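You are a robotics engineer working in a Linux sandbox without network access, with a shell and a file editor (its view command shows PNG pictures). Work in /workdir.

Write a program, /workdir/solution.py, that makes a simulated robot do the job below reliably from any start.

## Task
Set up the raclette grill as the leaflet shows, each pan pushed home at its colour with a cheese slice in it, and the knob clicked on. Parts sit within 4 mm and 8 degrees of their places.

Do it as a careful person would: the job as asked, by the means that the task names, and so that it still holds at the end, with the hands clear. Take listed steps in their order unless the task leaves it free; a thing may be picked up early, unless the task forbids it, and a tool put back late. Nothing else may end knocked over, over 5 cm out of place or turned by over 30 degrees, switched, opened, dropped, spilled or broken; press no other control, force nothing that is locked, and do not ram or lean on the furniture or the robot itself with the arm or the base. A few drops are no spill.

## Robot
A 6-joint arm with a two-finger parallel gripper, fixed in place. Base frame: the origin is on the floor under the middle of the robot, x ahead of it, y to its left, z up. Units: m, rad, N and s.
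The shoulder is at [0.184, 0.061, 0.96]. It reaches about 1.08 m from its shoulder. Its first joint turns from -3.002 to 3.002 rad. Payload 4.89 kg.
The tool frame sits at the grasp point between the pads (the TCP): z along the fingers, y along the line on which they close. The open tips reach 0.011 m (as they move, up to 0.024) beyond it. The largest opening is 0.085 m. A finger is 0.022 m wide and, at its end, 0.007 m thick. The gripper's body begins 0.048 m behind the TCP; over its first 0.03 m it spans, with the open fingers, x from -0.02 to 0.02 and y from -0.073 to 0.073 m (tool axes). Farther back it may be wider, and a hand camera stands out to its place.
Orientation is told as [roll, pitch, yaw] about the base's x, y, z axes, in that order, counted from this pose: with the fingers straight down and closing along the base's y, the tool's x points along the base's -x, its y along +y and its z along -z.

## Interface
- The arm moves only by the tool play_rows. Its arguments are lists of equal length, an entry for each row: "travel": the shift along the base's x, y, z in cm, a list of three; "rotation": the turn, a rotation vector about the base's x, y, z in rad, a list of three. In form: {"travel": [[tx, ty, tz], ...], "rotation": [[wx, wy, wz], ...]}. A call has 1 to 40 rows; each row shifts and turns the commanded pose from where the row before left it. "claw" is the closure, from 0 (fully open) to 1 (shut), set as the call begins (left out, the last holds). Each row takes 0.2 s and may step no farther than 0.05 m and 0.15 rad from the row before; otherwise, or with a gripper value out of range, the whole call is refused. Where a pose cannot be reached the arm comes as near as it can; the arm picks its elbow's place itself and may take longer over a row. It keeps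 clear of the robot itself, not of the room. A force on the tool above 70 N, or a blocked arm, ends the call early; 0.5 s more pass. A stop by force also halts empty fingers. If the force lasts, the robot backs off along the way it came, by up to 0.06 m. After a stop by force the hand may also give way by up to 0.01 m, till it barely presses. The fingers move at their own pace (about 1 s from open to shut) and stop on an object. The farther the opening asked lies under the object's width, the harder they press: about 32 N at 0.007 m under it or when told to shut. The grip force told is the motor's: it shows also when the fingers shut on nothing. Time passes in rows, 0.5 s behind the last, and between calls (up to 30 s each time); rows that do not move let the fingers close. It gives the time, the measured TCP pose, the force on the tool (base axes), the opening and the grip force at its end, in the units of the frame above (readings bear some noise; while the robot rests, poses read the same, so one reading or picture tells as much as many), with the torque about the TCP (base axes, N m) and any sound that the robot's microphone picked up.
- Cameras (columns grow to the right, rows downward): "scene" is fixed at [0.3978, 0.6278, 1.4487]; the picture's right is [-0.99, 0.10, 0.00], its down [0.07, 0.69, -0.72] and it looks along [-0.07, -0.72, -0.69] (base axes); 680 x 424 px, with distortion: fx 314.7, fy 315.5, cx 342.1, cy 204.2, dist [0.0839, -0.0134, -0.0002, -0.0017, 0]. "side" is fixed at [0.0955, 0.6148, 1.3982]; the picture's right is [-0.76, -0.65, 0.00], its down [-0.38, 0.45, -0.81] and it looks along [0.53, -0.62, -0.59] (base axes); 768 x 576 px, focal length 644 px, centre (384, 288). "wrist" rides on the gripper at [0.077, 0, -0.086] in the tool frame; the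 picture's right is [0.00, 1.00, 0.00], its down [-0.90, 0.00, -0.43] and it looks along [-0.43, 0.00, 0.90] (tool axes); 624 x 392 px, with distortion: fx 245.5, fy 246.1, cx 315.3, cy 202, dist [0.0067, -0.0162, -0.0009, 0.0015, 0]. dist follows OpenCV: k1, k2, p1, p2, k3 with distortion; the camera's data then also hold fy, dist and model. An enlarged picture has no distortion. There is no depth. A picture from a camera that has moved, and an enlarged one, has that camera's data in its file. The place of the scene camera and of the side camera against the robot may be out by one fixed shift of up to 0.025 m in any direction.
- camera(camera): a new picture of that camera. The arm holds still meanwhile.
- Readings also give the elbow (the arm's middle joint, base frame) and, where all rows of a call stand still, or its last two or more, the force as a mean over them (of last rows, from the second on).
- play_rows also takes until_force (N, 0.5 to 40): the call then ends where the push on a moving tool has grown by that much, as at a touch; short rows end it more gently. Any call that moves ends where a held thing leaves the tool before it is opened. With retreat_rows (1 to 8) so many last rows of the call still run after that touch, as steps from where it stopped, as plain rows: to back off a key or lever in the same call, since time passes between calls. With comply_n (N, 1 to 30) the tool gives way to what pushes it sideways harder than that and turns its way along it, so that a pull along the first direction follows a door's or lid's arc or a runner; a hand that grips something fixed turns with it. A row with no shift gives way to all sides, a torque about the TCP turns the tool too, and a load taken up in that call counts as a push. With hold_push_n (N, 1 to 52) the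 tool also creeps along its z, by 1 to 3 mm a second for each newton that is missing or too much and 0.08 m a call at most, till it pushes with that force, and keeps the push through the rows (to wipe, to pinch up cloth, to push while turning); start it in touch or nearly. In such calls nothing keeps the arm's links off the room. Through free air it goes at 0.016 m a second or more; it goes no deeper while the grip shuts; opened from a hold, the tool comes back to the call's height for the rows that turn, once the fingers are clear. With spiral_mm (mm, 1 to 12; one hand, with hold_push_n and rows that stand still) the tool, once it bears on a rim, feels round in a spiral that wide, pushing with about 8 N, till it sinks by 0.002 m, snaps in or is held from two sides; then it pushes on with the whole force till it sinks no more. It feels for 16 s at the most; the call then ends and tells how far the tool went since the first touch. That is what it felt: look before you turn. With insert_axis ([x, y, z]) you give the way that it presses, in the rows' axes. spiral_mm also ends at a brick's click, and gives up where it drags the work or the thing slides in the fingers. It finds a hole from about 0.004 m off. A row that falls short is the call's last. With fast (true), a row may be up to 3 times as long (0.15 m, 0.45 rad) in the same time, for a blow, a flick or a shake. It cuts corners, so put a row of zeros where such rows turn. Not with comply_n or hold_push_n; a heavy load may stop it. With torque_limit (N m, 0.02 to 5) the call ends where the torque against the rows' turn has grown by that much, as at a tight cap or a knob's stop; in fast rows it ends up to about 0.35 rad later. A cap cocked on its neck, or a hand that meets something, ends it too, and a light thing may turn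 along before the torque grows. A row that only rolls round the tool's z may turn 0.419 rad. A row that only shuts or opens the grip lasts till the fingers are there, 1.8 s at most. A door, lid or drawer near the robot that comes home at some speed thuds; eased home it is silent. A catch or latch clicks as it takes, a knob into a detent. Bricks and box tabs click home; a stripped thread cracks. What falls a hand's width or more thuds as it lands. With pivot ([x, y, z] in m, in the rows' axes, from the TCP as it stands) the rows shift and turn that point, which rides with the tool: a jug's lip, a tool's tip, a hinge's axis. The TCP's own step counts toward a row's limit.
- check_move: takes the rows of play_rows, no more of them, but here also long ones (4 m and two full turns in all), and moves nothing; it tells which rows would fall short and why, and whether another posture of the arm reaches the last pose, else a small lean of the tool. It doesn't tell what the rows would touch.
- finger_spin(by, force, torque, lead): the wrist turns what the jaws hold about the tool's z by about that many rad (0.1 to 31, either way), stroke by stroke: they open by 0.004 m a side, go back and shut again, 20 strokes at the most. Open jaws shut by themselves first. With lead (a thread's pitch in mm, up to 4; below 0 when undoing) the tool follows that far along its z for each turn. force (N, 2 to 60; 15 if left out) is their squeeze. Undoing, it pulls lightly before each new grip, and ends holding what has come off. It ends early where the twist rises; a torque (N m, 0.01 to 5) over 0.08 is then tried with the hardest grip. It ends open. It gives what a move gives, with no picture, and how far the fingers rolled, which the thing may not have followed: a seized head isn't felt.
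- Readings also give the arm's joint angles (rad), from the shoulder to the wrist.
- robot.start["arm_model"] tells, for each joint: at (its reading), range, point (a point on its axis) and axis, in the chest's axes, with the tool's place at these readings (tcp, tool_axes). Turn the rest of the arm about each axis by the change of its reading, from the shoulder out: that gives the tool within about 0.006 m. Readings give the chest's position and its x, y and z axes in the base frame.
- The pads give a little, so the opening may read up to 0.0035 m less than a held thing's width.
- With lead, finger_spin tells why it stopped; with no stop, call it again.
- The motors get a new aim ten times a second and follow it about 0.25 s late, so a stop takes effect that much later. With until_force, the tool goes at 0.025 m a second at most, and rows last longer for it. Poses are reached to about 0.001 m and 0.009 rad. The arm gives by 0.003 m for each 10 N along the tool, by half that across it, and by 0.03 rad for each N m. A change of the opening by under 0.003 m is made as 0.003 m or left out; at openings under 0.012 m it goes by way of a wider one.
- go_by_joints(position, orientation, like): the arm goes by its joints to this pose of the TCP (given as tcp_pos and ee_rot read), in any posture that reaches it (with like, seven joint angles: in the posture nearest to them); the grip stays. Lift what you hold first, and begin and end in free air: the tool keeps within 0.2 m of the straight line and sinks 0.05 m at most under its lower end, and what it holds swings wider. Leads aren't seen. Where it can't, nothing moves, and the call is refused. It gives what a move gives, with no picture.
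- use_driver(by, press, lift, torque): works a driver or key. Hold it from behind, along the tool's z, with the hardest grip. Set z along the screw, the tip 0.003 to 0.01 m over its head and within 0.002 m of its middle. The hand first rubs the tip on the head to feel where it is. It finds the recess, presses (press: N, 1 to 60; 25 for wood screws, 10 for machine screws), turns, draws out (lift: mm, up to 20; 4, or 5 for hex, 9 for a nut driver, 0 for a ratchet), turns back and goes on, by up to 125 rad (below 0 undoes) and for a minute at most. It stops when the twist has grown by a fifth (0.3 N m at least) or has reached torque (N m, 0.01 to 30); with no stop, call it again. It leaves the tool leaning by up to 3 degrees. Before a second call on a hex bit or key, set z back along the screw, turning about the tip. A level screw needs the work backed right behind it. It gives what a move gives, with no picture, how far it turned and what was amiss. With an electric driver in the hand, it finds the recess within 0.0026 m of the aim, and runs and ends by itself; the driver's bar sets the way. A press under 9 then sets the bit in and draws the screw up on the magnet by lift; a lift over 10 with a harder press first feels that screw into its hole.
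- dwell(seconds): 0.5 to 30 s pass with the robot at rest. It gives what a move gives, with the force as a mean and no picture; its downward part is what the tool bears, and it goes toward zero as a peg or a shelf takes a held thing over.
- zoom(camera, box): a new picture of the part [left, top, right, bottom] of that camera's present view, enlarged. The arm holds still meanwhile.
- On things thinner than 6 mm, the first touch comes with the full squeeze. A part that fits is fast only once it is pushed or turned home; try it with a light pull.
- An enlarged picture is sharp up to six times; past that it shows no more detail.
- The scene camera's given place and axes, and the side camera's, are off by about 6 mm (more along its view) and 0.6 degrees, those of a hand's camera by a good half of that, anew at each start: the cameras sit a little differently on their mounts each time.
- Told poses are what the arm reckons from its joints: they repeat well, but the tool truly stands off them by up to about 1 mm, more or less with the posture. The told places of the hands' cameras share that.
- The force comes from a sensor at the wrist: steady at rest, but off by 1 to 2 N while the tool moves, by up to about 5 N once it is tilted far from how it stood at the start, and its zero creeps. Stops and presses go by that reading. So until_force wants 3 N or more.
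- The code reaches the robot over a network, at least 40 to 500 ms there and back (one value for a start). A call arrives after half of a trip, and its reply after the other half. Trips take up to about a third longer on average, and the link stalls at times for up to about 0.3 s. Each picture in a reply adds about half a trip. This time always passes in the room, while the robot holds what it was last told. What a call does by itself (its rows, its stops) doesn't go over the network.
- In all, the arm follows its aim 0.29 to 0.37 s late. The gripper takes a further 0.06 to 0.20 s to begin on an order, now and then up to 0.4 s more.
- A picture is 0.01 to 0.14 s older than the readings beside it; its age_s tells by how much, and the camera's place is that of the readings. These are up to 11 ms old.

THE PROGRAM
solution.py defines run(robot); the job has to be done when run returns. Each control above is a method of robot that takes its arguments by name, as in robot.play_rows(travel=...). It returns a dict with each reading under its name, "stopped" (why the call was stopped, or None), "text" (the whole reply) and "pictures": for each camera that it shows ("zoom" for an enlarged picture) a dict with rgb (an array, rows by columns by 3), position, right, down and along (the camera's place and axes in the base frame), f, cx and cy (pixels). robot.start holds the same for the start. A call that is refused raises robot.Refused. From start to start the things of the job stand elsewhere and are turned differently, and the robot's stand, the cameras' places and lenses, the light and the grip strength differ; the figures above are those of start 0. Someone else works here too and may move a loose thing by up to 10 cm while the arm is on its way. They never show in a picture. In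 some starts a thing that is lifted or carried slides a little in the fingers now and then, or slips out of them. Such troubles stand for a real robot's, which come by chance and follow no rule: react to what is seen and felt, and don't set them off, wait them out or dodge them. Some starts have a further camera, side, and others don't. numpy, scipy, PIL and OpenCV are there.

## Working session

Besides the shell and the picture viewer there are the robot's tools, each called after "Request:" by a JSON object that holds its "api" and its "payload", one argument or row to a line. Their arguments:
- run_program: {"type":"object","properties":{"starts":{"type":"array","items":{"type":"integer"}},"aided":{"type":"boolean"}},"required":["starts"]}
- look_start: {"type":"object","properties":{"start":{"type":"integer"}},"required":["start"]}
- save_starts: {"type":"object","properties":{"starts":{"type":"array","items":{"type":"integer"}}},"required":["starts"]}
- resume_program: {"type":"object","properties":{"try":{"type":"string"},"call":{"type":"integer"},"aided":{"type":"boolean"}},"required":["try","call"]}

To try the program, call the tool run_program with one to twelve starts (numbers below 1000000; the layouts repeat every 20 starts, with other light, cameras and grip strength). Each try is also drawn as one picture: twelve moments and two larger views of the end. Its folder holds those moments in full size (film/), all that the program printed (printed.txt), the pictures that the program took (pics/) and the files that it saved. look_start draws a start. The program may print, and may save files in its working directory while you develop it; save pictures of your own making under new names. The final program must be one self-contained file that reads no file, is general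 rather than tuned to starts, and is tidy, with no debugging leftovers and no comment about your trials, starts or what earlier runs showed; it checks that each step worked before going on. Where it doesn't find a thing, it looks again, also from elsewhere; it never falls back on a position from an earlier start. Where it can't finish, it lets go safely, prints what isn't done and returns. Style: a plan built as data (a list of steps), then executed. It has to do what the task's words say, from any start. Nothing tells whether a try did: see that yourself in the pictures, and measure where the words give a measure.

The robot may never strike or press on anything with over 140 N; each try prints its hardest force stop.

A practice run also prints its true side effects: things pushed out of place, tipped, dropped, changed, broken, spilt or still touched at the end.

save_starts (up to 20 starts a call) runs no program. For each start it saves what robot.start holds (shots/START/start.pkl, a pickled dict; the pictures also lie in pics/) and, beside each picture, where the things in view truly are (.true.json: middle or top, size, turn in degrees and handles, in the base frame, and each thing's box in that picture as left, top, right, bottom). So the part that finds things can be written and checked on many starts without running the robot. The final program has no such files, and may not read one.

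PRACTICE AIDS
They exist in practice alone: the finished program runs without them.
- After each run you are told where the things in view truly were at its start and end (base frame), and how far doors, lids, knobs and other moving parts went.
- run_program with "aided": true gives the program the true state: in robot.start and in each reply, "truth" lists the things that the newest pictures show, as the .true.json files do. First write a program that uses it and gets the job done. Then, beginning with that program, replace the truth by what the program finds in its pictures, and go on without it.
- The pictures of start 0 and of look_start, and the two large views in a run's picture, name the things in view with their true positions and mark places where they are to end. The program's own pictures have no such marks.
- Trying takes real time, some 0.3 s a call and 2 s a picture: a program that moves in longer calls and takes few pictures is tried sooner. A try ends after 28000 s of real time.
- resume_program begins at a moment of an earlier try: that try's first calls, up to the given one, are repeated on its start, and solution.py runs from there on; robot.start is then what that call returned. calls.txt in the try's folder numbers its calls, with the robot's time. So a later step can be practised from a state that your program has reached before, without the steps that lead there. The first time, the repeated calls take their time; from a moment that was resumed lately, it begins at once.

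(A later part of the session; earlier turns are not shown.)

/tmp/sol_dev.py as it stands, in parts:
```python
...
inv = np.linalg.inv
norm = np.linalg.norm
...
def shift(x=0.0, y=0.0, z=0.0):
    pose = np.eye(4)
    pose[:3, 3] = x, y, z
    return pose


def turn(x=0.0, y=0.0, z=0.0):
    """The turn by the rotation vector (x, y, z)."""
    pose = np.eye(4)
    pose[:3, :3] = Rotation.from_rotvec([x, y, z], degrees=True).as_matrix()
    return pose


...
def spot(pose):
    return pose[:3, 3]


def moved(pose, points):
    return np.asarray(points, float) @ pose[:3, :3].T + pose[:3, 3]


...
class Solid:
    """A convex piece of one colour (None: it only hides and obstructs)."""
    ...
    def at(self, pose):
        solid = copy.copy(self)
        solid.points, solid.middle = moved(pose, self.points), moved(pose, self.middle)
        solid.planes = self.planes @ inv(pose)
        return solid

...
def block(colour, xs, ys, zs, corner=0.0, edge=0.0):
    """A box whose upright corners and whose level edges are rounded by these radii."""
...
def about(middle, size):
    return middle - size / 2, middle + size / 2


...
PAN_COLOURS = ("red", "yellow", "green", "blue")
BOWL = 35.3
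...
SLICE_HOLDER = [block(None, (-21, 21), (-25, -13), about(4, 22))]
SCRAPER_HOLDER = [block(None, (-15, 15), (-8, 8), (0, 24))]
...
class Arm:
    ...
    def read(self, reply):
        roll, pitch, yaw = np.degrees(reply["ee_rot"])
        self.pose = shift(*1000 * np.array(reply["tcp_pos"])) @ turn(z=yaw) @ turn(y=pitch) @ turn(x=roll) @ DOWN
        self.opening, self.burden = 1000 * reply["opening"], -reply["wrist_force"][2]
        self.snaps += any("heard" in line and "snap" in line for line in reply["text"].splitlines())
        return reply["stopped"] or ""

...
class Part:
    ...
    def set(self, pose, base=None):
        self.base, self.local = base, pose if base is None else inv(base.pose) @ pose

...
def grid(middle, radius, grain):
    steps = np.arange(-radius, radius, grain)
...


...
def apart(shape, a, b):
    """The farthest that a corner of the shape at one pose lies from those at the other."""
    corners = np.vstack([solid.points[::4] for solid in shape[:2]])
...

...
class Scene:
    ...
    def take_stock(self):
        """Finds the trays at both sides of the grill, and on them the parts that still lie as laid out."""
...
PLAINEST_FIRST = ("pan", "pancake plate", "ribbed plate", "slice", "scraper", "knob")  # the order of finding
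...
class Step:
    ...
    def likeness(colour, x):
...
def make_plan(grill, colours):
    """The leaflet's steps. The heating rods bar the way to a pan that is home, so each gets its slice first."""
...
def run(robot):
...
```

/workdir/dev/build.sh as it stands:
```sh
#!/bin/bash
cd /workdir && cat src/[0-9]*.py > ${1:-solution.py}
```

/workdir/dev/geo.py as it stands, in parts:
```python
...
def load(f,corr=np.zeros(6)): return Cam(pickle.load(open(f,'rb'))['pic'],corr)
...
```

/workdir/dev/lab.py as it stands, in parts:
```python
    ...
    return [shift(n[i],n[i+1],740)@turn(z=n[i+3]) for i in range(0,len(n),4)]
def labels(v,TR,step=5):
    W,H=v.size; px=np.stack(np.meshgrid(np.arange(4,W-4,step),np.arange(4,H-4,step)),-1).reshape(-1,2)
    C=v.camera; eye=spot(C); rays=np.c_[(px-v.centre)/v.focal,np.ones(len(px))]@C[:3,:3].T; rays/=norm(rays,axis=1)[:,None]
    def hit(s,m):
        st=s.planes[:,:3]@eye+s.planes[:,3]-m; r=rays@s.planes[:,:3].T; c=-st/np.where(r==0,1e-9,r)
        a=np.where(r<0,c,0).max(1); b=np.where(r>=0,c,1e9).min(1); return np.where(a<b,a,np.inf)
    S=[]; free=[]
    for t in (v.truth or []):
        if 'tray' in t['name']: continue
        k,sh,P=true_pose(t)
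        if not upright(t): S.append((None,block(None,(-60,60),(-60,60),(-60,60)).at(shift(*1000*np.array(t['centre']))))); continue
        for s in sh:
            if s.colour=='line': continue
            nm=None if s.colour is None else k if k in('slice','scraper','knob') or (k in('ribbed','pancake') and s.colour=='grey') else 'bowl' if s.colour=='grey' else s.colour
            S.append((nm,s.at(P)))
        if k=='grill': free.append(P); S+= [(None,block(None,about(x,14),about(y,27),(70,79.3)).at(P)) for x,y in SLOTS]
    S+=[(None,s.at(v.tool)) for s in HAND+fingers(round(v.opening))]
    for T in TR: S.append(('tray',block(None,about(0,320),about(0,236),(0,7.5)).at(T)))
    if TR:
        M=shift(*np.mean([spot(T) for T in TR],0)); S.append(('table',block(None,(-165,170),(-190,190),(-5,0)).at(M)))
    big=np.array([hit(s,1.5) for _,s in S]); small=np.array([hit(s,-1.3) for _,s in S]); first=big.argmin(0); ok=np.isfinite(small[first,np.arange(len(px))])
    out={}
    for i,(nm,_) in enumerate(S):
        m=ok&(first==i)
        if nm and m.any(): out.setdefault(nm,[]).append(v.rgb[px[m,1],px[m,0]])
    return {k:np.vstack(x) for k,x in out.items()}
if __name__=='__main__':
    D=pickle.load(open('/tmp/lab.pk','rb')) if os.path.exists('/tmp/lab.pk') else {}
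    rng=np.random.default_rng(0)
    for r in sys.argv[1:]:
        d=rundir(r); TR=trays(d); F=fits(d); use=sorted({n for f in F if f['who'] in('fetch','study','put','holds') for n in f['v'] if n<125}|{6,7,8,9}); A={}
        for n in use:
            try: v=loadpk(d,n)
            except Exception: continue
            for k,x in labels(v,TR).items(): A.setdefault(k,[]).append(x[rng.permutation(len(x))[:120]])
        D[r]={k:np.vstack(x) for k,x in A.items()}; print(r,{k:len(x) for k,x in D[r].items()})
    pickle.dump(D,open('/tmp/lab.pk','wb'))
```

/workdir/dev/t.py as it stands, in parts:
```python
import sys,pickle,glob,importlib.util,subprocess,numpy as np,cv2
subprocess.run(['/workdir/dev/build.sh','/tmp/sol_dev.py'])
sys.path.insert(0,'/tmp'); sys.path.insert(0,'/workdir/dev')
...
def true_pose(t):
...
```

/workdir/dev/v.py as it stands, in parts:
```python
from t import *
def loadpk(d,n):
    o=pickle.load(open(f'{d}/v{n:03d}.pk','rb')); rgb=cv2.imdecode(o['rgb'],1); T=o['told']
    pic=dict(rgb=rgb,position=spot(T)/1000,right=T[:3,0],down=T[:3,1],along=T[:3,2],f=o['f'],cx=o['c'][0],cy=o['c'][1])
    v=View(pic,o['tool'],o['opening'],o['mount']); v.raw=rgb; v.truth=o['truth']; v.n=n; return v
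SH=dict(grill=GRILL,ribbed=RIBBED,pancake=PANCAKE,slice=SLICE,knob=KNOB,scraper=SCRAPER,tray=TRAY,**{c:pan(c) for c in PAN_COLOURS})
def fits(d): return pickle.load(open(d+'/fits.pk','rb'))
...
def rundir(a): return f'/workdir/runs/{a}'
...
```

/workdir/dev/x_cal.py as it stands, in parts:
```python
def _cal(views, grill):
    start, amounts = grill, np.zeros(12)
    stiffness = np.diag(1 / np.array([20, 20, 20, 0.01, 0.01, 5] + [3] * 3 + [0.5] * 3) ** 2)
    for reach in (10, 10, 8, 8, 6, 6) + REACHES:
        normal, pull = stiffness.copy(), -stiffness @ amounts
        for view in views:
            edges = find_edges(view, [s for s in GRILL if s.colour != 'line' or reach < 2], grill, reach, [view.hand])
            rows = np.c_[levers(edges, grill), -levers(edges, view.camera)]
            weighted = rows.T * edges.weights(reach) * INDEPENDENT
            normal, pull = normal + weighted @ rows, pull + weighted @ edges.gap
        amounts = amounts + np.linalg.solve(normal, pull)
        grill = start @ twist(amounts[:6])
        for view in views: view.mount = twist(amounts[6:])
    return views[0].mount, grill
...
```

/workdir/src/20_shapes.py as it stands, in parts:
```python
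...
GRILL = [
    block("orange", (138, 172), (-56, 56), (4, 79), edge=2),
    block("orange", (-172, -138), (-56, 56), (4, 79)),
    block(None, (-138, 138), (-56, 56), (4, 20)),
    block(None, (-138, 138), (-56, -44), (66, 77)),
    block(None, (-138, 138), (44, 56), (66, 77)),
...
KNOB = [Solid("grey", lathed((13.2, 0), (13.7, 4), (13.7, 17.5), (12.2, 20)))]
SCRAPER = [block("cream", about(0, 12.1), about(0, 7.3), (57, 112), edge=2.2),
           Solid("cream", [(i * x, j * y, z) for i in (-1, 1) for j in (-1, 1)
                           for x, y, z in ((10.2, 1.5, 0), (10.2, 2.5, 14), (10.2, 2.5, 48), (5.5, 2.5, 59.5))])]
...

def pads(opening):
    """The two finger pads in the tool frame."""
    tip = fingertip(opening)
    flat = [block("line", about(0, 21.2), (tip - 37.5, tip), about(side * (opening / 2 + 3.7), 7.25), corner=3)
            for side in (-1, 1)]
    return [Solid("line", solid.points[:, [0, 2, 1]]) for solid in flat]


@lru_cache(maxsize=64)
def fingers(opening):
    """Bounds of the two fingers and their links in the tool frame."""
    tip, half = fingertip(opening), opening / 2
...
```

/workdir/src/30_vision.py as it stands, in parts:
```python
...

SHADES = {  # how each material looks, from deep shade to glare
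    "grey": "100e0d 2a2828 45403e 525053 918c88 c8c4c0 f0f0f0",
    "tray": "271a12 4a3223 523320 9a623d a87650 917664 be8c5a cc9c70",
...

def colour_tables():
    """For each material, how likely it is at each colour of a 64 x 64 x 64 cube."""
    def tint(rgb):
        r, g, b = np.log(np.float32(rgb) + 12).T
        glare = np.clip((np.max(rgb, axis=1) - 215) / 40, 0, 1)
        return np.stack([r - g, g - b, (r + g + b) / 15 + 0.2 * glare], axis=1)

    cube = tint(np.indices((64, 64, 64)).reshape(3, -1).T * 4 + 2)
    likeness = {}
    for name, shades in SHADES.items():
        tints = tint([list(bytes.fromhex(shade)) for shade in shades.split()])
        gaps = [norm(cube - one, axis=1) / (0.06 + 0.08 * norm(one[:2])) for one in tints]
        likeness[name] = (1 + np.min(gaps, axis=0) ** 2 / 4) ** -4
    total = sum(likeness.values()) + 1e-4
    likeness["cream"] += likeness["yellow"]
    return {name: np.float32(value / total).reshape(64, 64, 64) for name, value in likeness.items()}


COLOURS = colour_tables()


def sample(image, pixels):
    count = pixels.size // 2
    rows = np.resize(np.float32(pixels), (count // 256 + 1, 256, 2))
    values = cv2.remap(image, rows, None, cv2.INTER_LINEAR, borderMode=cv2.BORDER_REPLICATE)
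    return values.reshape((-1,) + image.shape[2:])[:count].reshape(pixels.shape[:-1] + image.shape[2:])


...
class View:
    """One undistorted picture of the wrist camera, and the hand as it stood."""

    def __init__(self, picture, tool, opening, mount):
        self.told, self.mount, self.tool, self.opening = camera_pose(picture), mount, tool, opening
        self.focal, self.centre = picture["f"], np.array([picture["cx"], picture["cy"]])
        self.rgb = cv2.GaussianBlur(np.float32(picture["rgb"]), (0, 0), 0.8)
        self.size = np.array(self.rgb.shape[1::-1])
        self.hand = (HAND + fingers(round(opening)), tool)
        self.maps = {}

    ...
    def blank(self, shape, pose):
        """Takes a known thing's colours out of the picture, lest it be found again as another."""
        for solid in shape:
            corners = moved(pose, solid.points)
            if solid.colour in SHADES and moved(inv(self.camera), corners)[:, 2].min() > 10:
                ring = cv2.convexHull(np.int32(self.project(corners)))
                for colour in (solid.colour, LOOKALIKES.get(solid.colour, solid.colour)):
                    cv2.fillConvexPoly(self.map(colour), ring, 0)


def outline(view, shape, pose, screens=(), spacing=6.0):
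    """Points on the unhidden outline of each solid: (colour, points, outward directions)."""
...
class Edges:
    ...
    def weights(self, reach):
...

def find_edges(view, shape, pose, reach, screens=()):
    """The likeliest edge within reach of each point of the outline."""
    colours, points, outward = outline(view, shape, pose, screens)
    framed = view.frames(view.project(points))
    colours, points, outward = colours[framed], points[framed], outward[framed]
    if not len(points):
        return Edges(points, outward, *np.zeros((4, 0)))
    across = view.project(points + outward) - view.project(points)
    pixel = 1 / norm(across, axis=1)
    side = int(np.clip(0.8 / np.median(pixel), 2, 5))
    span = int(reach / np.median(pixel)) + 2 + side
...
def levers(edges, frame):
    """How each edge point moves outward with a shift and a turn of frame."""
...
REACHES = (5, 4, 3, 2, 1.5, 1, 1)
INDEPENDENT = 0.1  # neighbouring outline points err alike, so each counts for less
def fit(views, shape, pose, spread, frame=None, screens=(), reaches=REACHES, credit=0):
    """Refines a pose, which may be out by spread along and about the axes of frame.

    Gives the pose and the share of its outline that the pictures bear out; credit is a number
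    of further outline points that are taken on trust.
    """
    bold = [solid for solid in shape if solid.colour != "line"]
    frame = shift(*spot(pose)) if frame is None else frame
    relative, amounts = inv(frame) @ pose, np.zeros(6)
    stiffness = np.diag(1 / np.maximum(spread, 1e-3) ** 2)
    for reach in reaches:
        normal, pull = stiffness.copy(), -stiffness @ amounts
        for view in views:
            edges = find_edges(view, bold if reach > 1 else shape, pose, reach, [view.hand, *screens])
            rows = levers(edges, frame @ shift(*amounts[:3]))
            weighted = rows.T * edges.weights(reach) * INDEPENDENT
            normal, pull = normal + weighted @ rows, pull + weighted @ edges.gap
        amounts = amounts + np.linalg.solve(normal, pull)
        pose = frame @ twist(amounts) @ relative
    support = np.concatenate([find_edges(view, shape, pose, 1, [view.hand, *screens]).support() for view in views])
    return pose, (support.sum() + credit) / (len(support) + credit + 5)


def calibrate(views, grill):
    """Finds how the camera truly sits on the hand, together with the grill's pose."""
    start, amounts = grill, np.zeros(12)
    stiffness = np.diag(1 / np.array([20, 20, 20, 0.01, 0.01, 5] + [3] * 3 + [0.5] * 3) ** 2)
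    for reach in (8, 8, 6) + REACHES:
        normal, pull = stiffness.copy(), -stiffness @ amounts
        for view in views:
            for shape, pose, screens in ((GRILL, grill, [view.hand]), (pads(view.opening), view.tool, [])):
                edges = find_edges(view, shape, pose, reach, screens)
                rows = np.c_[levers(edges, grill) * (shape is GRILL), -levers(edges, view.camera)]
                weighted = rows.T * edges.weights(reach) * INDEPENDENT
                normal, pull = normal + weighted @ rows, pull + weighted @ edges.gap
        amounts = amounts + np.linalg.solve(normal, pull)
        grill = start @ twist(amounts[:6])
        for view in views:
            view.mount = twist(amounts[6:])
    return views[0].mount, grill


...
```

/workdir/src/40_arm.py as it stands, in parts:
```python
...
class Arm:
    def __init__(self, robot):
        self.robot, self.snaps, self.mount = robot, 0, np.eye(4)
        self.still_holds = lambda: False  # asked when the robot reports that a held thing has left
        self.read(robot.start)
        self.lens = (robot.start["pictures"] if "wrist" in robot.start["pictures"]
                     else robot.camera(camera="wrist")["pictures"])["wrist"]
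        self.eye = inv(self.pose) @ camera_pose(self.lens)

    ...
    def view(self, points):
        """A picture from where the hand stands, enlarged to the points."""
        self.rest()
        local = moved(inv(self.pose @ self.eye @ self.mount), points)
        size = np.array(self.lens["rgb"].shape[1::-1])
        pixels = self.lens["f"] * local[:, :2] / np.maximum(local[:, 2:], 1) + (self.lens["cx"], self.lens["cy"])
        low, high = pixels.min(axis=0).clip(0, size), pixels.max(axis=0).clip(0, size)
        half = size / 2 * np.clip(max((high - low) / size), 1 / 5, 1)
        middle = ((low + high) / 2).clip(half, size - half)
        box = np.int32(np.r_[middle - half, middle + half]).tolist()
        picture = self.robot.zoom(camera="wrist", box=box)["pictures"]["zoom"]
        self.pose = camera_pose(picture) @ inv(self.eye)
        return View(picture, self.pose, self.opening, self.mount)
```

View /workdir/v/a.png

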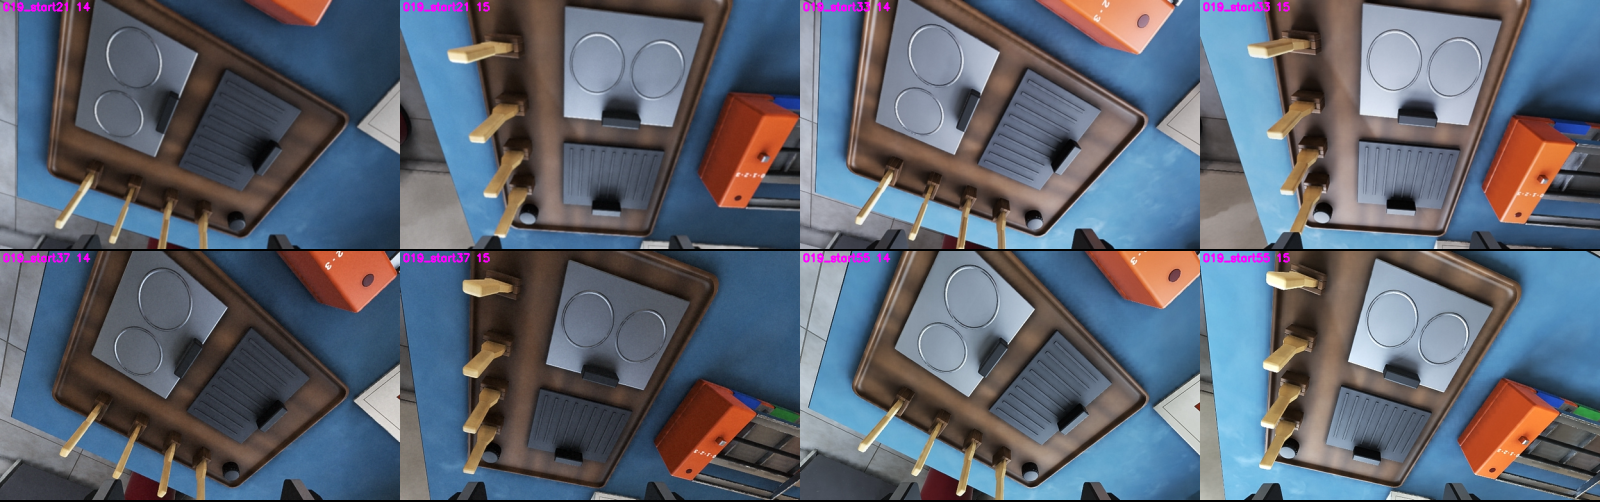

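```bash
cd /workdir/dev; export OMP_NUM_THREADS=1; python - <<'E'
s=open('lab.py').read()
s=s.replace("def labels(v,TR,step=5):","def labels(v,TR,step=7):")
s=s.replace("    big=np.array([hit(s,1.5)","""    def near(s):
        c=moved(inv(C),s.middle); return c[2]>-s.radius and (abs(c[:2])-np.maximum(c[2],0)*np.maximum(v.centre,v.size-v.centre)/v.focal<2*s.radius).all()
    S=[x for x in S if near(x[1])]
    big=np.array([hit(s,1.5)""")
s=s.replace("""    def hit(s,m):
        st=s.planes[:,:3]@eye+s.planes[:,3]-m; r=rays@s.planes[:,:3].T; c=-st/np.where(r==0,1e-9,r)
        a=np.where(r<0,c,0).max(1); b=np.where(r>=0,c,1e9).min(1); return np.where(a<b,a,np.inf)""","""    def hit(s,m):
        o=np.full(len(rays),np.inf); k=norm(np.cross(rays,s.middle-eye),axis=1)<s.radius+3
        st=s.planes[:,:3]@eye+s.planes[:,3]-m; r=rays[k]@s.planes[:,:3].T; c=-st/np.where(r==0,1e-9,r)
        a=np.where(r<0,c,0).max(1); b=np.where(r>=0,c,1e9).min(1); o[k]=np.where(a<b,a,np.inf); return o""")
s=s.replace("""        if k=='grill': free.append(P);""","""        if k in PAN_COLOURS: S.append((None,block(None,about(0,53),about(BOWL,53),(3,12.6)).at(P)))
        if k=='slice': S.append((None,SLICE_HOLDER[0].at(P))) if t['tilt']>80 else 0
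        if k=='scraper' and P[2,3]<750: S.append((None,SCRAPER_HOLDER[0].at(P)))
        if k=='grill': S.append((None,block(None,(-138,138),(-57,57),(0,72)).at(P))); free.append(P);""")
s=s.replace("""if n<125}|{6,7,8,9}); A={}""","""if n<125}|{6,7,8,9}); A={}
        if r.startswith('019'): use=range(2,24)
        elif r.endswith('018_start9'): use=[n for n in use if n<20 or n>64]+[145,146,148,149]
        M=loadpk(d,12).mount""")
s=s.replace("            for k,x in labels","            v.mount=M\n            for k,x in labels").replace("/tmp/lab.pk","/tmp/lab_'+sys.argv[1]+'.pk").replace("for r in sys.argv[1:]:","for r in sys.argv[2:]:").replace("print(r,{k:len(x) for k,x in D[r].items()})","")
open('lab.py','w').write(s)
E
time ( python lab.py a 017_start0 018_start4 018_start7 018_start8 $(cd ../runs; ls -d 019_start[23]* ) & python lab.py b 018_start9 018_start11 $(cd ../runs; ls -d 019_start[45]*); wait )
python - <<'E'
import pickle,numpy as np
np.set_printoptions(precision=2,suppress=True)
D={**pickle.load(open('/tmp/lab_a.pk','rb')),**pickle.load(open('/tmp/lab_b.pk','rb'))}
K=['table','tray','ribbed','pancake','knob','black','scraper','orange']; print(' '*12,'   '.join(f'{k:10s}' for k in K))
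for r,A in D.items():
    o=[]
    for k in K:
        R,G,B=np.log(A[k]+12).T; o.append(f'{np.median(R-G):5.2f} {np.median(G-B):5.2f} ')
    print(f'{r:12s}',' '.join(o))
E
```

```text
Traceback (most recent call last):
  File "/workdir/dev/lab.py", line 2, in <module>
    from v import *
  File "/workdir/dev/v.py", line 6, in <module>
    SH=dict(grill=GRILL,ribbed=RIBBED,pancake=PANCAKE,slice=SLICE,knob=KNOB,scraper=SCRAPER,tray=TRAY,**{c:pan(c) for c in PAN_COLOURS})
                  ^^^^^
NameError: name 'GRILL' is not defined

real	0m42.732s
user	0m41.357s
sys	0m0.536s
Traceback (most recent call last):
  File "<stdin>", line 3, in <module>
FileNotFoundError: [Errno 2] No such file or directory: '/tmp/lab_b.pk'
```

```bash
cd /workdir/dev; export OMP_NUM_THREADS=1; python - <<'E'
s=open('t.py').read()
s=s.replace("subprocess.run(['/workdir/dev/build.sh','/tmp/sol_dev.py'])","import os; subprocess.run(['/workdir/dev/build.sh',f'/tmp/sol_{os.getpid()}.tmp']); os.replace(f'/tmp/sol_{os.getpid()}.tmp','/tmp/sol_dev.py'); sys.dont_write_bytecode=True; cv2.setNumThreads(1)")
open('t.py','w').write(s)
E
rm -rf /tmp/__pycache__; python lab.py b 018_start9 018_start11 $(cd ../runs; ls -d 019_start[45]*)
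python - <<'E'
import pickle,numpy as np
np.set_printoptions(precision=2,suppress=True)
D={**pickle.load(open('/tmp/lab_a.pk','rb')),**pickle.load(open('/tmp/lab_b.pk','rb'))}
K=['table','tray','ribbed','pancake','knob','black','scraper','orange']; print(' '*12,'   '.join(f'{k:10s}' for k in K))
for r,A in D.items():
    o=[]
    for k in K:
        R,G,B=np.log(A[k]+12).T; o.append(f'{np.median(R-G):5.2f} {np.median(G-B):5.2f} ')
    print(f'{r:12s}',' '.join(o))
E
```

```text
             table        tray         ribbed       pancake      knob         black        scraper      orange    
017_start0   -0.33 -0.26   0.30  0.18  -0.01 -0.13   0.02 -0.06  -0.00 -0.05   0.01 -0.07   0.30  0.42   0.88  0.52 
018_start4   -0.33 -0.19   0.31  0.26  -0.01 -0.05   0.01 -0.01   0.00 -0.02   0.00  0.00   0.26  0.45   0.84  0.47 
018_start7   -0.28 -0.17   0.37  0.37   0.01 -0.05  -0.01 -0.02  -0.00 -0.03   0.01 -0.01   0.30  0.45   0.41  0.54 
018_start8   -0.37 -0.23   0.29  0.25  -0.04 -0.09  -0.03 -0.04  -0.00 -0.03  -0.02 -0.04   0.22  0.42   0.68  0.47 
019_start20  -0.37 -0.22   0.24  0.21  -0.04 -0.07  -0.03 -0.03  -0.03 -0.02  -0.02 -0.02   0.23  0.44   0.51  0.54 
019_start21  -0.37 -0.29   0.23  0.16  -0.08 -0.14  -0.07 -0.10  -0.06 -0.09  -0.06 -0.09   0.20  0.39   0.78  0.54 
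019_start33  -0.39 -0.31   0.23  0.13  -0.08 -0.16  -0.06 -0.10  -0.06 -0.10  -0.04 -0.09   0.23  0.38   0.62  0.47 
019_start34  -0.32 -0.24   0.33  0.23   0.01 -0.08   0.02 -0.04   0.02 -0.03   0.03 -0.03   0.29  0.43   0.66  0.59 
019_start36  -0.30 -0.22   0.32  0.24   0.02 -0.06   0.02 -0.03   0.03 -0.03   0.02 -0.02   0.27  0.43   0.65  0.57 
019_start37  -0.37 -0.27   0.25  0.19  -0.07 -0.13  -0.06 -0.08  -0.06 -0.09  -0.04 -0.06   0.22  0.41   0.82  0.52 
019_start39  -0.33 -0.22   0.32  0.24  -0.01 -0.07   0.01 -0.02   0.00 -0.03   0.01 -0.01   0.23  0.44   0.82  0.61 
018_start9   -0.31 -0.28   0.26  0.16  -0.04 -0.14  -0.03 -0.08  -0.03 -0.10  -0.03 -0.09   0.28  0.37   0.65  0.39 
018_start11  -0.25 -0.13   0.38  0.33   0.06 -0.00   0.04  0.01   0.06  0.02   0.06  0.02   0.30  0.46   0.29  0.45 
019_start42  -0.28 -0.13   0.35  0.34   0.03  0.03   0.02  0.04   0.03  0.05   0.05  0.05   0.27  0.49   0.45  0.70 
019_start43  -0.27 -0.10   0.33  0.33   0.05  0.06   0.04  0.06   0.06  0.08   0.06  0.07   0.32  0.52   0.62  0.62 
019_start45  -0.28 -0.19   0.33  0.24   0.05 -0.04   0.04 -0.01   0.06 -0.01   0.04 -0.00   0.31  0.47   0.72  0.53 
019_start46  -0.30 -0.27   0.26  0.15  -0.04 -0.15  -0.02 -0.12  -0.04 -0.12  -0.01 -0.07   0.24  0.40   0.84  0.50 
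019_start55  -0.43 -0.27   0.20  0.17  -0.12 -0.14  -0.09 -0.08  -0.08 -0.07  -0.07 -0.07   0.19  0.43   0.62  0.56 
```

```bash
cd /workdir/dev; export OMP_NUM_THREADS=2; cat > train.py <<'E'
from v import *
from scipy.optimize import minimize
from scipy.cluster.vq import kmeans2
D={}
for f in glob.glob('/tmp/lab_*.pk'): D.update(pickle.load(open(f,'rb')))
def gains(rgb):
    r,g,b=np.moveaxis(np.float32(rgb),2,0); t=np.float32(rgb)[(g>1.2*r+5)&(b>1.05*g)&(b<1.6*g)&(b<250)]
    ratio=np.median(t/t.mean(axis=1,keepdims=True),axis=0); return np.array([0.68,1.02,1.30])/ratio
CL=dict(grey='ribbed pancake knob black bowl',tray='tray',table='table',orange='orange',red='red',yellow='yellow',green='green',blue='blue',cream='slice',wood='scraper')
NP=dict(grey=9,tray=12,table=6,orange=14,red=4,yellow=5,green=3,blue=5,cream=8,wood=14)
BG=['grey','tray','table','orange']
rng=np.random.default_rng(0); X={c:[] for c in CL}
for r,A in D.items():
    g=gains(loadpk(rundir(r),1).raw); R,G,B=np.log(np.clip(A['ribbed']*g,0,255)+12).T
    if '-v' in sys.argv: print(r,g,np.median(R-G).round(2),np.median(G-B).round(2))
    for c,ks in CL.items():
        for k in ks.split():
            if k in A: X[c].append(np.clip(A[k][rng.integers(len(A[k]),size=min(len(A[k]),350//len(ks.split())))]*g*np.exp(rng.normal(0,.012,3)),0,255))
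def tint(rgb):
    r,g,b=np.log(np.float32(rgb)+12).T; glare=np.clip((np.max(rgb,axis=1)-215)/40,0,1)
    return np.stack([r-g,g-b,(r+g+b)/15+0.2*glare],axis=1).astype(float)
X={c:np.vstack(x) for c,x in X.items()}
X={c:np.clip(x*np.exp(rng.normal(0,.015,x.shape)+rng.normal(0,.12,(len(x),1))*(x.max(1,keepdims=True)<215)),0,255) for c,x in X.items()}
names=list(CL); T=np.vstack([tint(X[c]) for c in names]); y=np.concatenate([[i]*len(X[c]) for i,c in enumerate(names)]); w=1/np.bincount(y)[y]
P0=np.vstack([kmeans2(tint(X[c]),NP[c],minit='++',seed=1)[0] for c in names]); own=np.concatenate([[i]*NP[c] for i,c in enumerate(names)]); O=np.eye(len(names))[own]
Bm=np.array([[b in BG and b!=c for c in names] for b in names],float)  # b competes with c
Y=np.eye(len(names))[y]; Wt=(Y+Bm[y]*.4+(1-Y)*.03)*w[:,None]*np.array([1,.5,.3,1,.5,.5,.5,.5,1,1.5]); EPS=.01
def f(p,ret=False):
    P=p.reshape(-1,3); s=.06+.08*norm(P[:,:2],axis=1); d2=((T**2).sum(1)[:,None]-2*T@P.T+(P**2).sum(1))/s**2; u=1/(1+d2/4); K=u**4
    L=K@O+1e-12; R=L@Bm+EPS; M=L/(L+R)
    if ret: return M
    Mc=.02+.96*M; loss=-(Wt*(Y*np.log(Mc)+(1-Y)*np.log(1-Mc))).sum(); dM=-.96*Wt*(Y/Mc-(1-Y)/(1-Mc))
    dL=dM*R/(L+R)**2+(-dM*L/(L+R)**2)@Bm.T; dd=-(dL@O.T)*K*u
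    g=2*(dd.sum(0)[:,None]*P-dd.T@T)/s[:,None]**2; g[:,:2]+=((dd*d2).sum(0)*-2/s*.08/(norm(P[:,:2],axis=1)+1e-9))[:,None]*P[:,:2]
    return loss+.3*((P-P0)**2).sum(),(g+.6*(P-P0)).ravel()
r=minimize(f,P0.ravel(),jac=True,method='L-BFGS-B',options=dict(maxiter=120)); print(f(P0.ravel())[0],r.fun)
C=np.indices((64,64,64)).reshape(3,-1).T*4+2; TC=tint(C); P=r.x.reshape(-1,3); idx=[norm(TC-p,axis=1).argmin() for p in P]; M=f(TC[idx].ravel(),True)
print(' '*7,' '.join(f'{c:>6s}' for c in names))
for i,c in enumerate(names): print(f'{c:7s}',' '.join(f'{m:6.2f}' for m in M[y==i].mean(0)))
out=''.join(f'    "{c}": "'+' '.join(bytes(x.tolist()).hex() for x in sorted([C[j] for j,o in zip(idx,own) if o==i],key=sum))+'",\n' for i,c in enumerate(names))
open('/tmp/shades.txt','w').write(out)
E
time python train.py -v; cat /tmp/shades.txt
```

```text
018_start9 [1.07 1.02 0.95] -0.0 -0.08
018_start11 [0.89 0.99 1.08] -0.03 -0.08
019_start42 [0.9  0.97 1.08] -0.04 -0.07
019_start43 [0.89 0.97 1.1 ] -0.02 -0.06
019_start45 [0.96 1.   1.02] 0.01 -0.05
019_start46 [1.04 1.03 0.96] -0.03 -0.1
019_start55 [1.1  0.99 0.96] -0.03 -0.11
017_start0 [1.   1.02 0.99] -0.03 -0.1
018_start4 [1.   0.99 1.01] -0.01 -0.06
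018_start7 [0.9  0.98 1.07] -0.07 -0.13
018_start8 [1.02 1.   0.99] -0.02 -0.09
019_start20 [1.01 0.98 1.  ] -0.02 -0.09
019_start21 [1.11 1.02 0.94] -0.02 -0.07
019_start33 [1.07 1.02 0.95] -0.03 -0.1
019_start34 [0.97 1.   1.01] -0.01 -0.08
019_start36 [0.97 1.   1.02] -0.01 -0.07
019_start37 [1.07 1.02 0.96] -0.03 -0.08
019_start39 [1.02 1.01 0.99] -0.0 -0.05
2.4447900231281205 2.061059824591247
          grey   tray  table orange    red yellow  green   blue  cream   wood
grey      0.91   0.05   0.01   0.01   0.00   0.00   0.00   0.01   0.01   0.04
tray      0.05   0.89   0.00   0.05   0.00   0.00   0.00   0.00   0.02   0.18
table     0.00   0.00   0.99   0.00   0.00   0.00   0.00   0.03   0.00   0.00
orange    0.01   0.04   0.00   0.92   0.01   0.02   0.00   0.00   0.07   0.10
red       0.00   0.01   0.00   0.22   0.94   0.00   0.00   0.00   0.00   0.00
yellow    0.01   0.01   0.00   0.20   0.00   0.95   0.01   0.00   0.30   0.09
green     0.02   0.01   0.05   0.01   0.00   0.03   0.94   0.01   0.05   0.05
blue      0.03   0.00   0.24   0.00   0.00   0.00   0.00   0.92   0.00   0.01
cream     0.08   0.11   0.00   0.59   0.00   0.46   0.02   0.00   0.92   0.74
wood      0.07   0.47   0.00   0.40   0.00   0.06   0.01   0.01   0.47   0.83
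    "grey": "0a0a0a 1a120e 1a1616 2a2616 2a2a2e 3a3a3e 5e626a 868a92 e2daea",
    "tray": "22160e 2a1e16 322622 4a3226 5a3a2a 5a3a2a 563e32 624232 724e3a 6a5246 6e5242 967e72",
    "table": "16222a 2a3e4e 324e62 3a5a72 4e7a96 82ceea",
    "orange": "52261e 662616 5a3a3a 963216 da5a2e e65a26 de662e fa7a36 e27a56 f69642 f6925a faae5e eeaa86 eecebe",
    "red": "be221e ea2e2a ca3e3e de8a8e",
    "yellow": "966e1a eaca2e eeda42 f2f26a f6feb2",
    "green": "2a522a 3e9646 a6deba",
    "blue": "121e3e 224292 3a7aea 668ade a6c2ee",
    "cream": "3a2e16 624a1e 9e8a46 a68e42 f2d26e ded282 f2e6a2 f6feda",
    "wood": "362616 56321a 423a2a 825a32 86623a 926a3e 927246 9a7e52 a6966e f6ba72 eace9a d6d2b6 faeac6 eef2e6",
real	0m9.864s
user	0m14.683s
sys	0m1.489s
```

```bash
cd /workdir; python - <<'E'
import re
p='src/30_vision.py'; s=open(p).read()
a=s.index('SHADES = {'); b=s.index('def colour_tables')
s=s[:a]+'SHADES = {  # how each material looks, from deep shade to glare\n'+open('/tmp/shades.txt').read()+'''}
BACKGROUNDS = ("grey", "tray", "table", "orange")
LOOKALIKES = {"yellow": ("cream", "wood"), "cream": ("yellow", "wood"), "wood": ("cream",),
              "orange": ("red", "yellow", "cream")}
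TABLE_TINT = np.array([0.68, 1.02, 1.30])


'''+s[b:]
s=s.replace('''    """For each material, how likely it is at each colour of a 64 x 64 x 64 cube."""''','''    """For each material, how likely it is against the backgrounds at each colour of a 64 x 64 x 64 cube."""''')
a=s.index('        gaps = [norm(cube - one'); b=s.index('COLOURS = colour_tables()')
s=s[:a]+'''        gaps = [norm(cube - one, axis=1) / (0.06 + 0.08 * norm(one[:2])) for one in tints]
        likeness[name] = np.float32(sum((1 + gap ** 2 / 4) ** -4 for gap in gaps)).reshape(64, 64, 64)
    return {name: value / (sum(likeness[other] for other in {name, *BACKGROUNDS}) + 0.01)
            for name, value in likeness.items()}


'''+s[b:]
s=s.replace('''def sample(image''','''def white_balance(rgb):
    """The gains that give the blue table its usual tint."""
    r, g, b = np.moveaxis(np.float32(rgb), 2, 0)
    table = np.float32(rgb)[(g > 1.2 * r + 5) & (b > 1.05 * g) & (b < 1.6 * g) & (b < 250)]
    if len(table) < 2000:
        return np.ones(3)
    return TABLE_TINT / np.median(table / table.mean(axis=1, keepdims=True), axis=0)


def sample(image''',1)
s=s.replace("def __init__(self, picture, tool, opening, mount):","def __init__(self, picture, tool, opening, mount, gains):")
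s=s.replace('self.rgb = cv2.GaussianBlur(np.float32(picture["rgb"]), (0, 0), 0.8)','self.rgb = cv2.GaussianBlur(np.float32(picture["rgb"] * gains).clip(0, 255), (0, 0), 0.8)')
s=s.replace("for colour in (solid.colour, LOOKALIKES.get(solid.colour, solid.colour)):","for colour in (solid.colour, *LOOKALIKES.get(solid.colour, ())):")
a=s.index('    for reach in (8, 8, 6) + REACHES:'); b=s.index('        amounts = amounts + np.linalg.solve(normal, pull)\n        grill')
s=s[:a]+'''    for reach in (10, 10, 8, 8, 6, 6) + REACHES:
        normal, pull = stiffness.copy(), -stiffness @ amounts
        for view in views:
            edges = find_edges(view, GRILL, grill, reach, [view.hand])
            rows = np.c_[levers(edges, grill), -levers(edges, view.camera)]
            weighted = rows.T * edges.weights(reach) * INDEPENDENT
            normal, pull = normal + weighted @ rows, pull + weighted @ edges.gap
'''+s[b:]
s=s.replace('''    """The likeliest edge within reach of each point of the outline."""
''','''    """The likeliest edge within reach of each point of the outline. Mere lines count only at the least reach."""
    shape = [solid for solid in shape if solid.colour != "line" or reach <= 1]
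''')
s=s.replace('''    bold = [solid for solid in shape if solid.colour != "line"]
''','').replace("find_edges(view, bold if reach > 1 else shape, pose,","find_edges(view, shape, pose,")
open(p,'w').write(s)
p='src/20_shapes.py'; s=open(p).read()
s=s.replace('SCRAPER = [block("cream"','SCRAPER = [block("wood"').replace('Solid("cream", [(i * x','Solid("wood", [(i * x')
a=s.index('def pads('); b=s.index('@lru_cache'); s=s[:a]+s[b:]
open(p,'w').write(s)
p='src/40_arm.py'; s=open(p).read()
s=s.replace("self.robot, self.snaps, self.mount = robot, 0, np.eye(4)","self.robot, self.snaps, self.mount, self.gains = robot, 0, np.eye(4), None")
s=s.replace("        return View(picture, self.pose, self.opening, self.mount)","""        if self.gains is None:
            self.gains = white_balance(picture["rgb"])
        return View(picture, self.pose, self.opening, self.mount, self.gains)""")
open(p,'w').write(s)
p='dev/v.py'; s=open(p).read()
s=s.replace("def loadpk(d,n):","@lru_cache\ndef gains_of(d): return white_balance(cv2.imdecode(pickle.load(open(f'{d}/v001.pk','rb'))['rgb'],1))\ndef loadpk(d,n):").replace("o['mount']); v.raw","o['mount'],gains_of(d)); v.raw")
open(p,'w').write(s)
E
cat > dev/bs.py <<'E'
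"""stock benchmark"""
from v import *
from multiprocessing import Pool
import time
def one(r):
    d=rundir(r); o=11 if r[:3]!='018' else 5; V=[loadpk(d,n) for n in range(o,o+5)]; T={}
    for v in V: T.update({(t['name'],tuple(t['centre'])):t for t in v.truth})
    class A: pass
    sc=Scene(A()); G=[f for f in fits(d) if f['name']=='grill'][0]['pose']; sc.grill.set(G); sc.grill.doubtful=False; sc.table=shift(*spot(G))@turn(z=-90)
    it=iter(V[1:]); sc.look=lambda *a: next(it)
    def ov(x,y,yaw):
        p=grid((x,y,G[2,3]),600,8); return V[0],p[abs(p[:,0]-x)<250]
    sc.overview=ov; plan=make_plan(sc.grill,PAN_COLOURS); sc.parts=[s.part for name in PLAINEST_FIRST for s in plan if s.part.name.endswith(name)]
    L={}; c0=sc.candidates
    def cand(views,part,*a):
        x=c0(views,part,*a); L.setdefault(id(part),[]).extend(x); return x
    sc.candidates=cand; t0=time.process_time(); sc.take_stock(); out=[]; bad=[]; worst=0
    for p in sc.parts:
        nm={'cheese slice':'slice'}.get(p.name,p.name.split()[0]); tr=[true_pose(t) for t in T.values() if nm in t['name']]
        C=sorted(L[id(p)],key=lambda x:-x[0]); ok=[min(apart(p.kind.shape,q,t[2]) for t in tr)<9 for s,q in C]
        pos=max([s for (s,q),k in zip(C,ok) if k],default=0); neg=max([s for (s,q),k in zip(C,ok) if not k],default=0)
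        out.append(f"{pos*100:2.0f}"+(f"/{neg*100:2.0f}" if neg else '   '))
        e=min(apart(p.kind.shape,p.pose,t[2]) for t in tr) if p.known else 999
        if e>3.5: bad.append(f'{nm} {e:.0f}')
    return f"{r[-7:]} "+' '.join(out)+f" t{len(sc.trays)} {time.process_time()-t0:.0f}s "+', '.join(bad)
if __name__=='__main__':
    R=sys.argv[1:] or sorted(x.split('/')[-1] for x in glob.glob('/workdir/runs/019*'))+['018_start4','018_start7','018_start8','018_start9','018_start11']
    with Pool(2) as P:
        for l in P.imap(one,R): print(l)
E
cd dev; export OMP_NUM_THREADS=1; time python bs.py
```

```text
start20 73/42 75/47 81/50 78/32 69/45 59/51 86    85/35 84/35 81/44 70/40 69/40 66/40 66/26 63/25 t2 33s 
start21 78/43 81/44 81/51 81    69/44 55/49 80    79    79    76    78/39 78/39 77/39 75/39 70/31 t2 30s 
start33 74/42 77/49 81/50 84/32 71/44 61/52 86    85/40 85    82    77/28 74/40 72/28 71/27 67    t2 29s 
start34 84/50 86/49 89/58 85/44 75/48 64/55 87    86    86    84    77/42 77/42 76/42 74/42 65    t2 27s 
start36 72    78/49 82/52 80    64/44 53/47 83    83    80    79    71    70    68    65    65    t2 32s 
start37 85/34 86/38 86/54 86    71/49 63/56 85    84    84    84    79/45 80/45 79/45 72/45 69    t2 27s 
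start39 86/51 87/54 89/56 83/44 67/47 63/54 85    85/45 85/45 84    80/32 79/30 78/35 74/35 70    t2 23s 
start42 75/36 79/38 81/55 82/39 67/42 51/45 82    76    76    75    69/36 69/36 63/26 63/26 61/26 t2 32s 
start43 70/44 73/43 80/50 80    74/46 63/54 81    81    78    76    72    70/38 67/25 61    65/25 t2 28s 
start45 75/48 79/51 80/50 85/34 72/44 58/51 84    83    83    81    76/35 73/35 72/42 63/42 62    t2 25s 
start46 75/41 76/44 78/53 77    66/45 52/46 84    82/38 81/38 74/38 78/32 77/32 74/32 74/32 69    t2 32s 
start55 85/47 87/50 88/57 87/46 73/47 65/56 85    85    85    85    78/45 77/45 77/45 73/45 72    t2 26s 
_start4 86/41 84    85/53 84/53 69/51 60/52 84    84    83    81    79/39 78/39 77/39 73/39 70    t2 22s 
_start7 81/42 81/59 86/57 86/32 72/46 61/54 80    78    76    74    74/42 74/42 67/42 62/42 53    t2 29s 
_start8 77/38 80/39 84/55 84/40 67/43 52/46 83    82/44 82/44 81    74/44 73/44 71/34 65    67/26 t2 24s 
_start9 56/34 72/47 70/45 73/35 71/44 59/52 82    79    78    77    71    70/26 68/26 64    60/30 t2 29s 
start11 73/47 73/54 75/54 76/41 71/46 63/54 78    75/41 75/41 69    60    57/32 53/27 53/27 53    t2 28s 
real	4m8.569s
user	7m57.847s
sys	0m0.723s
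```

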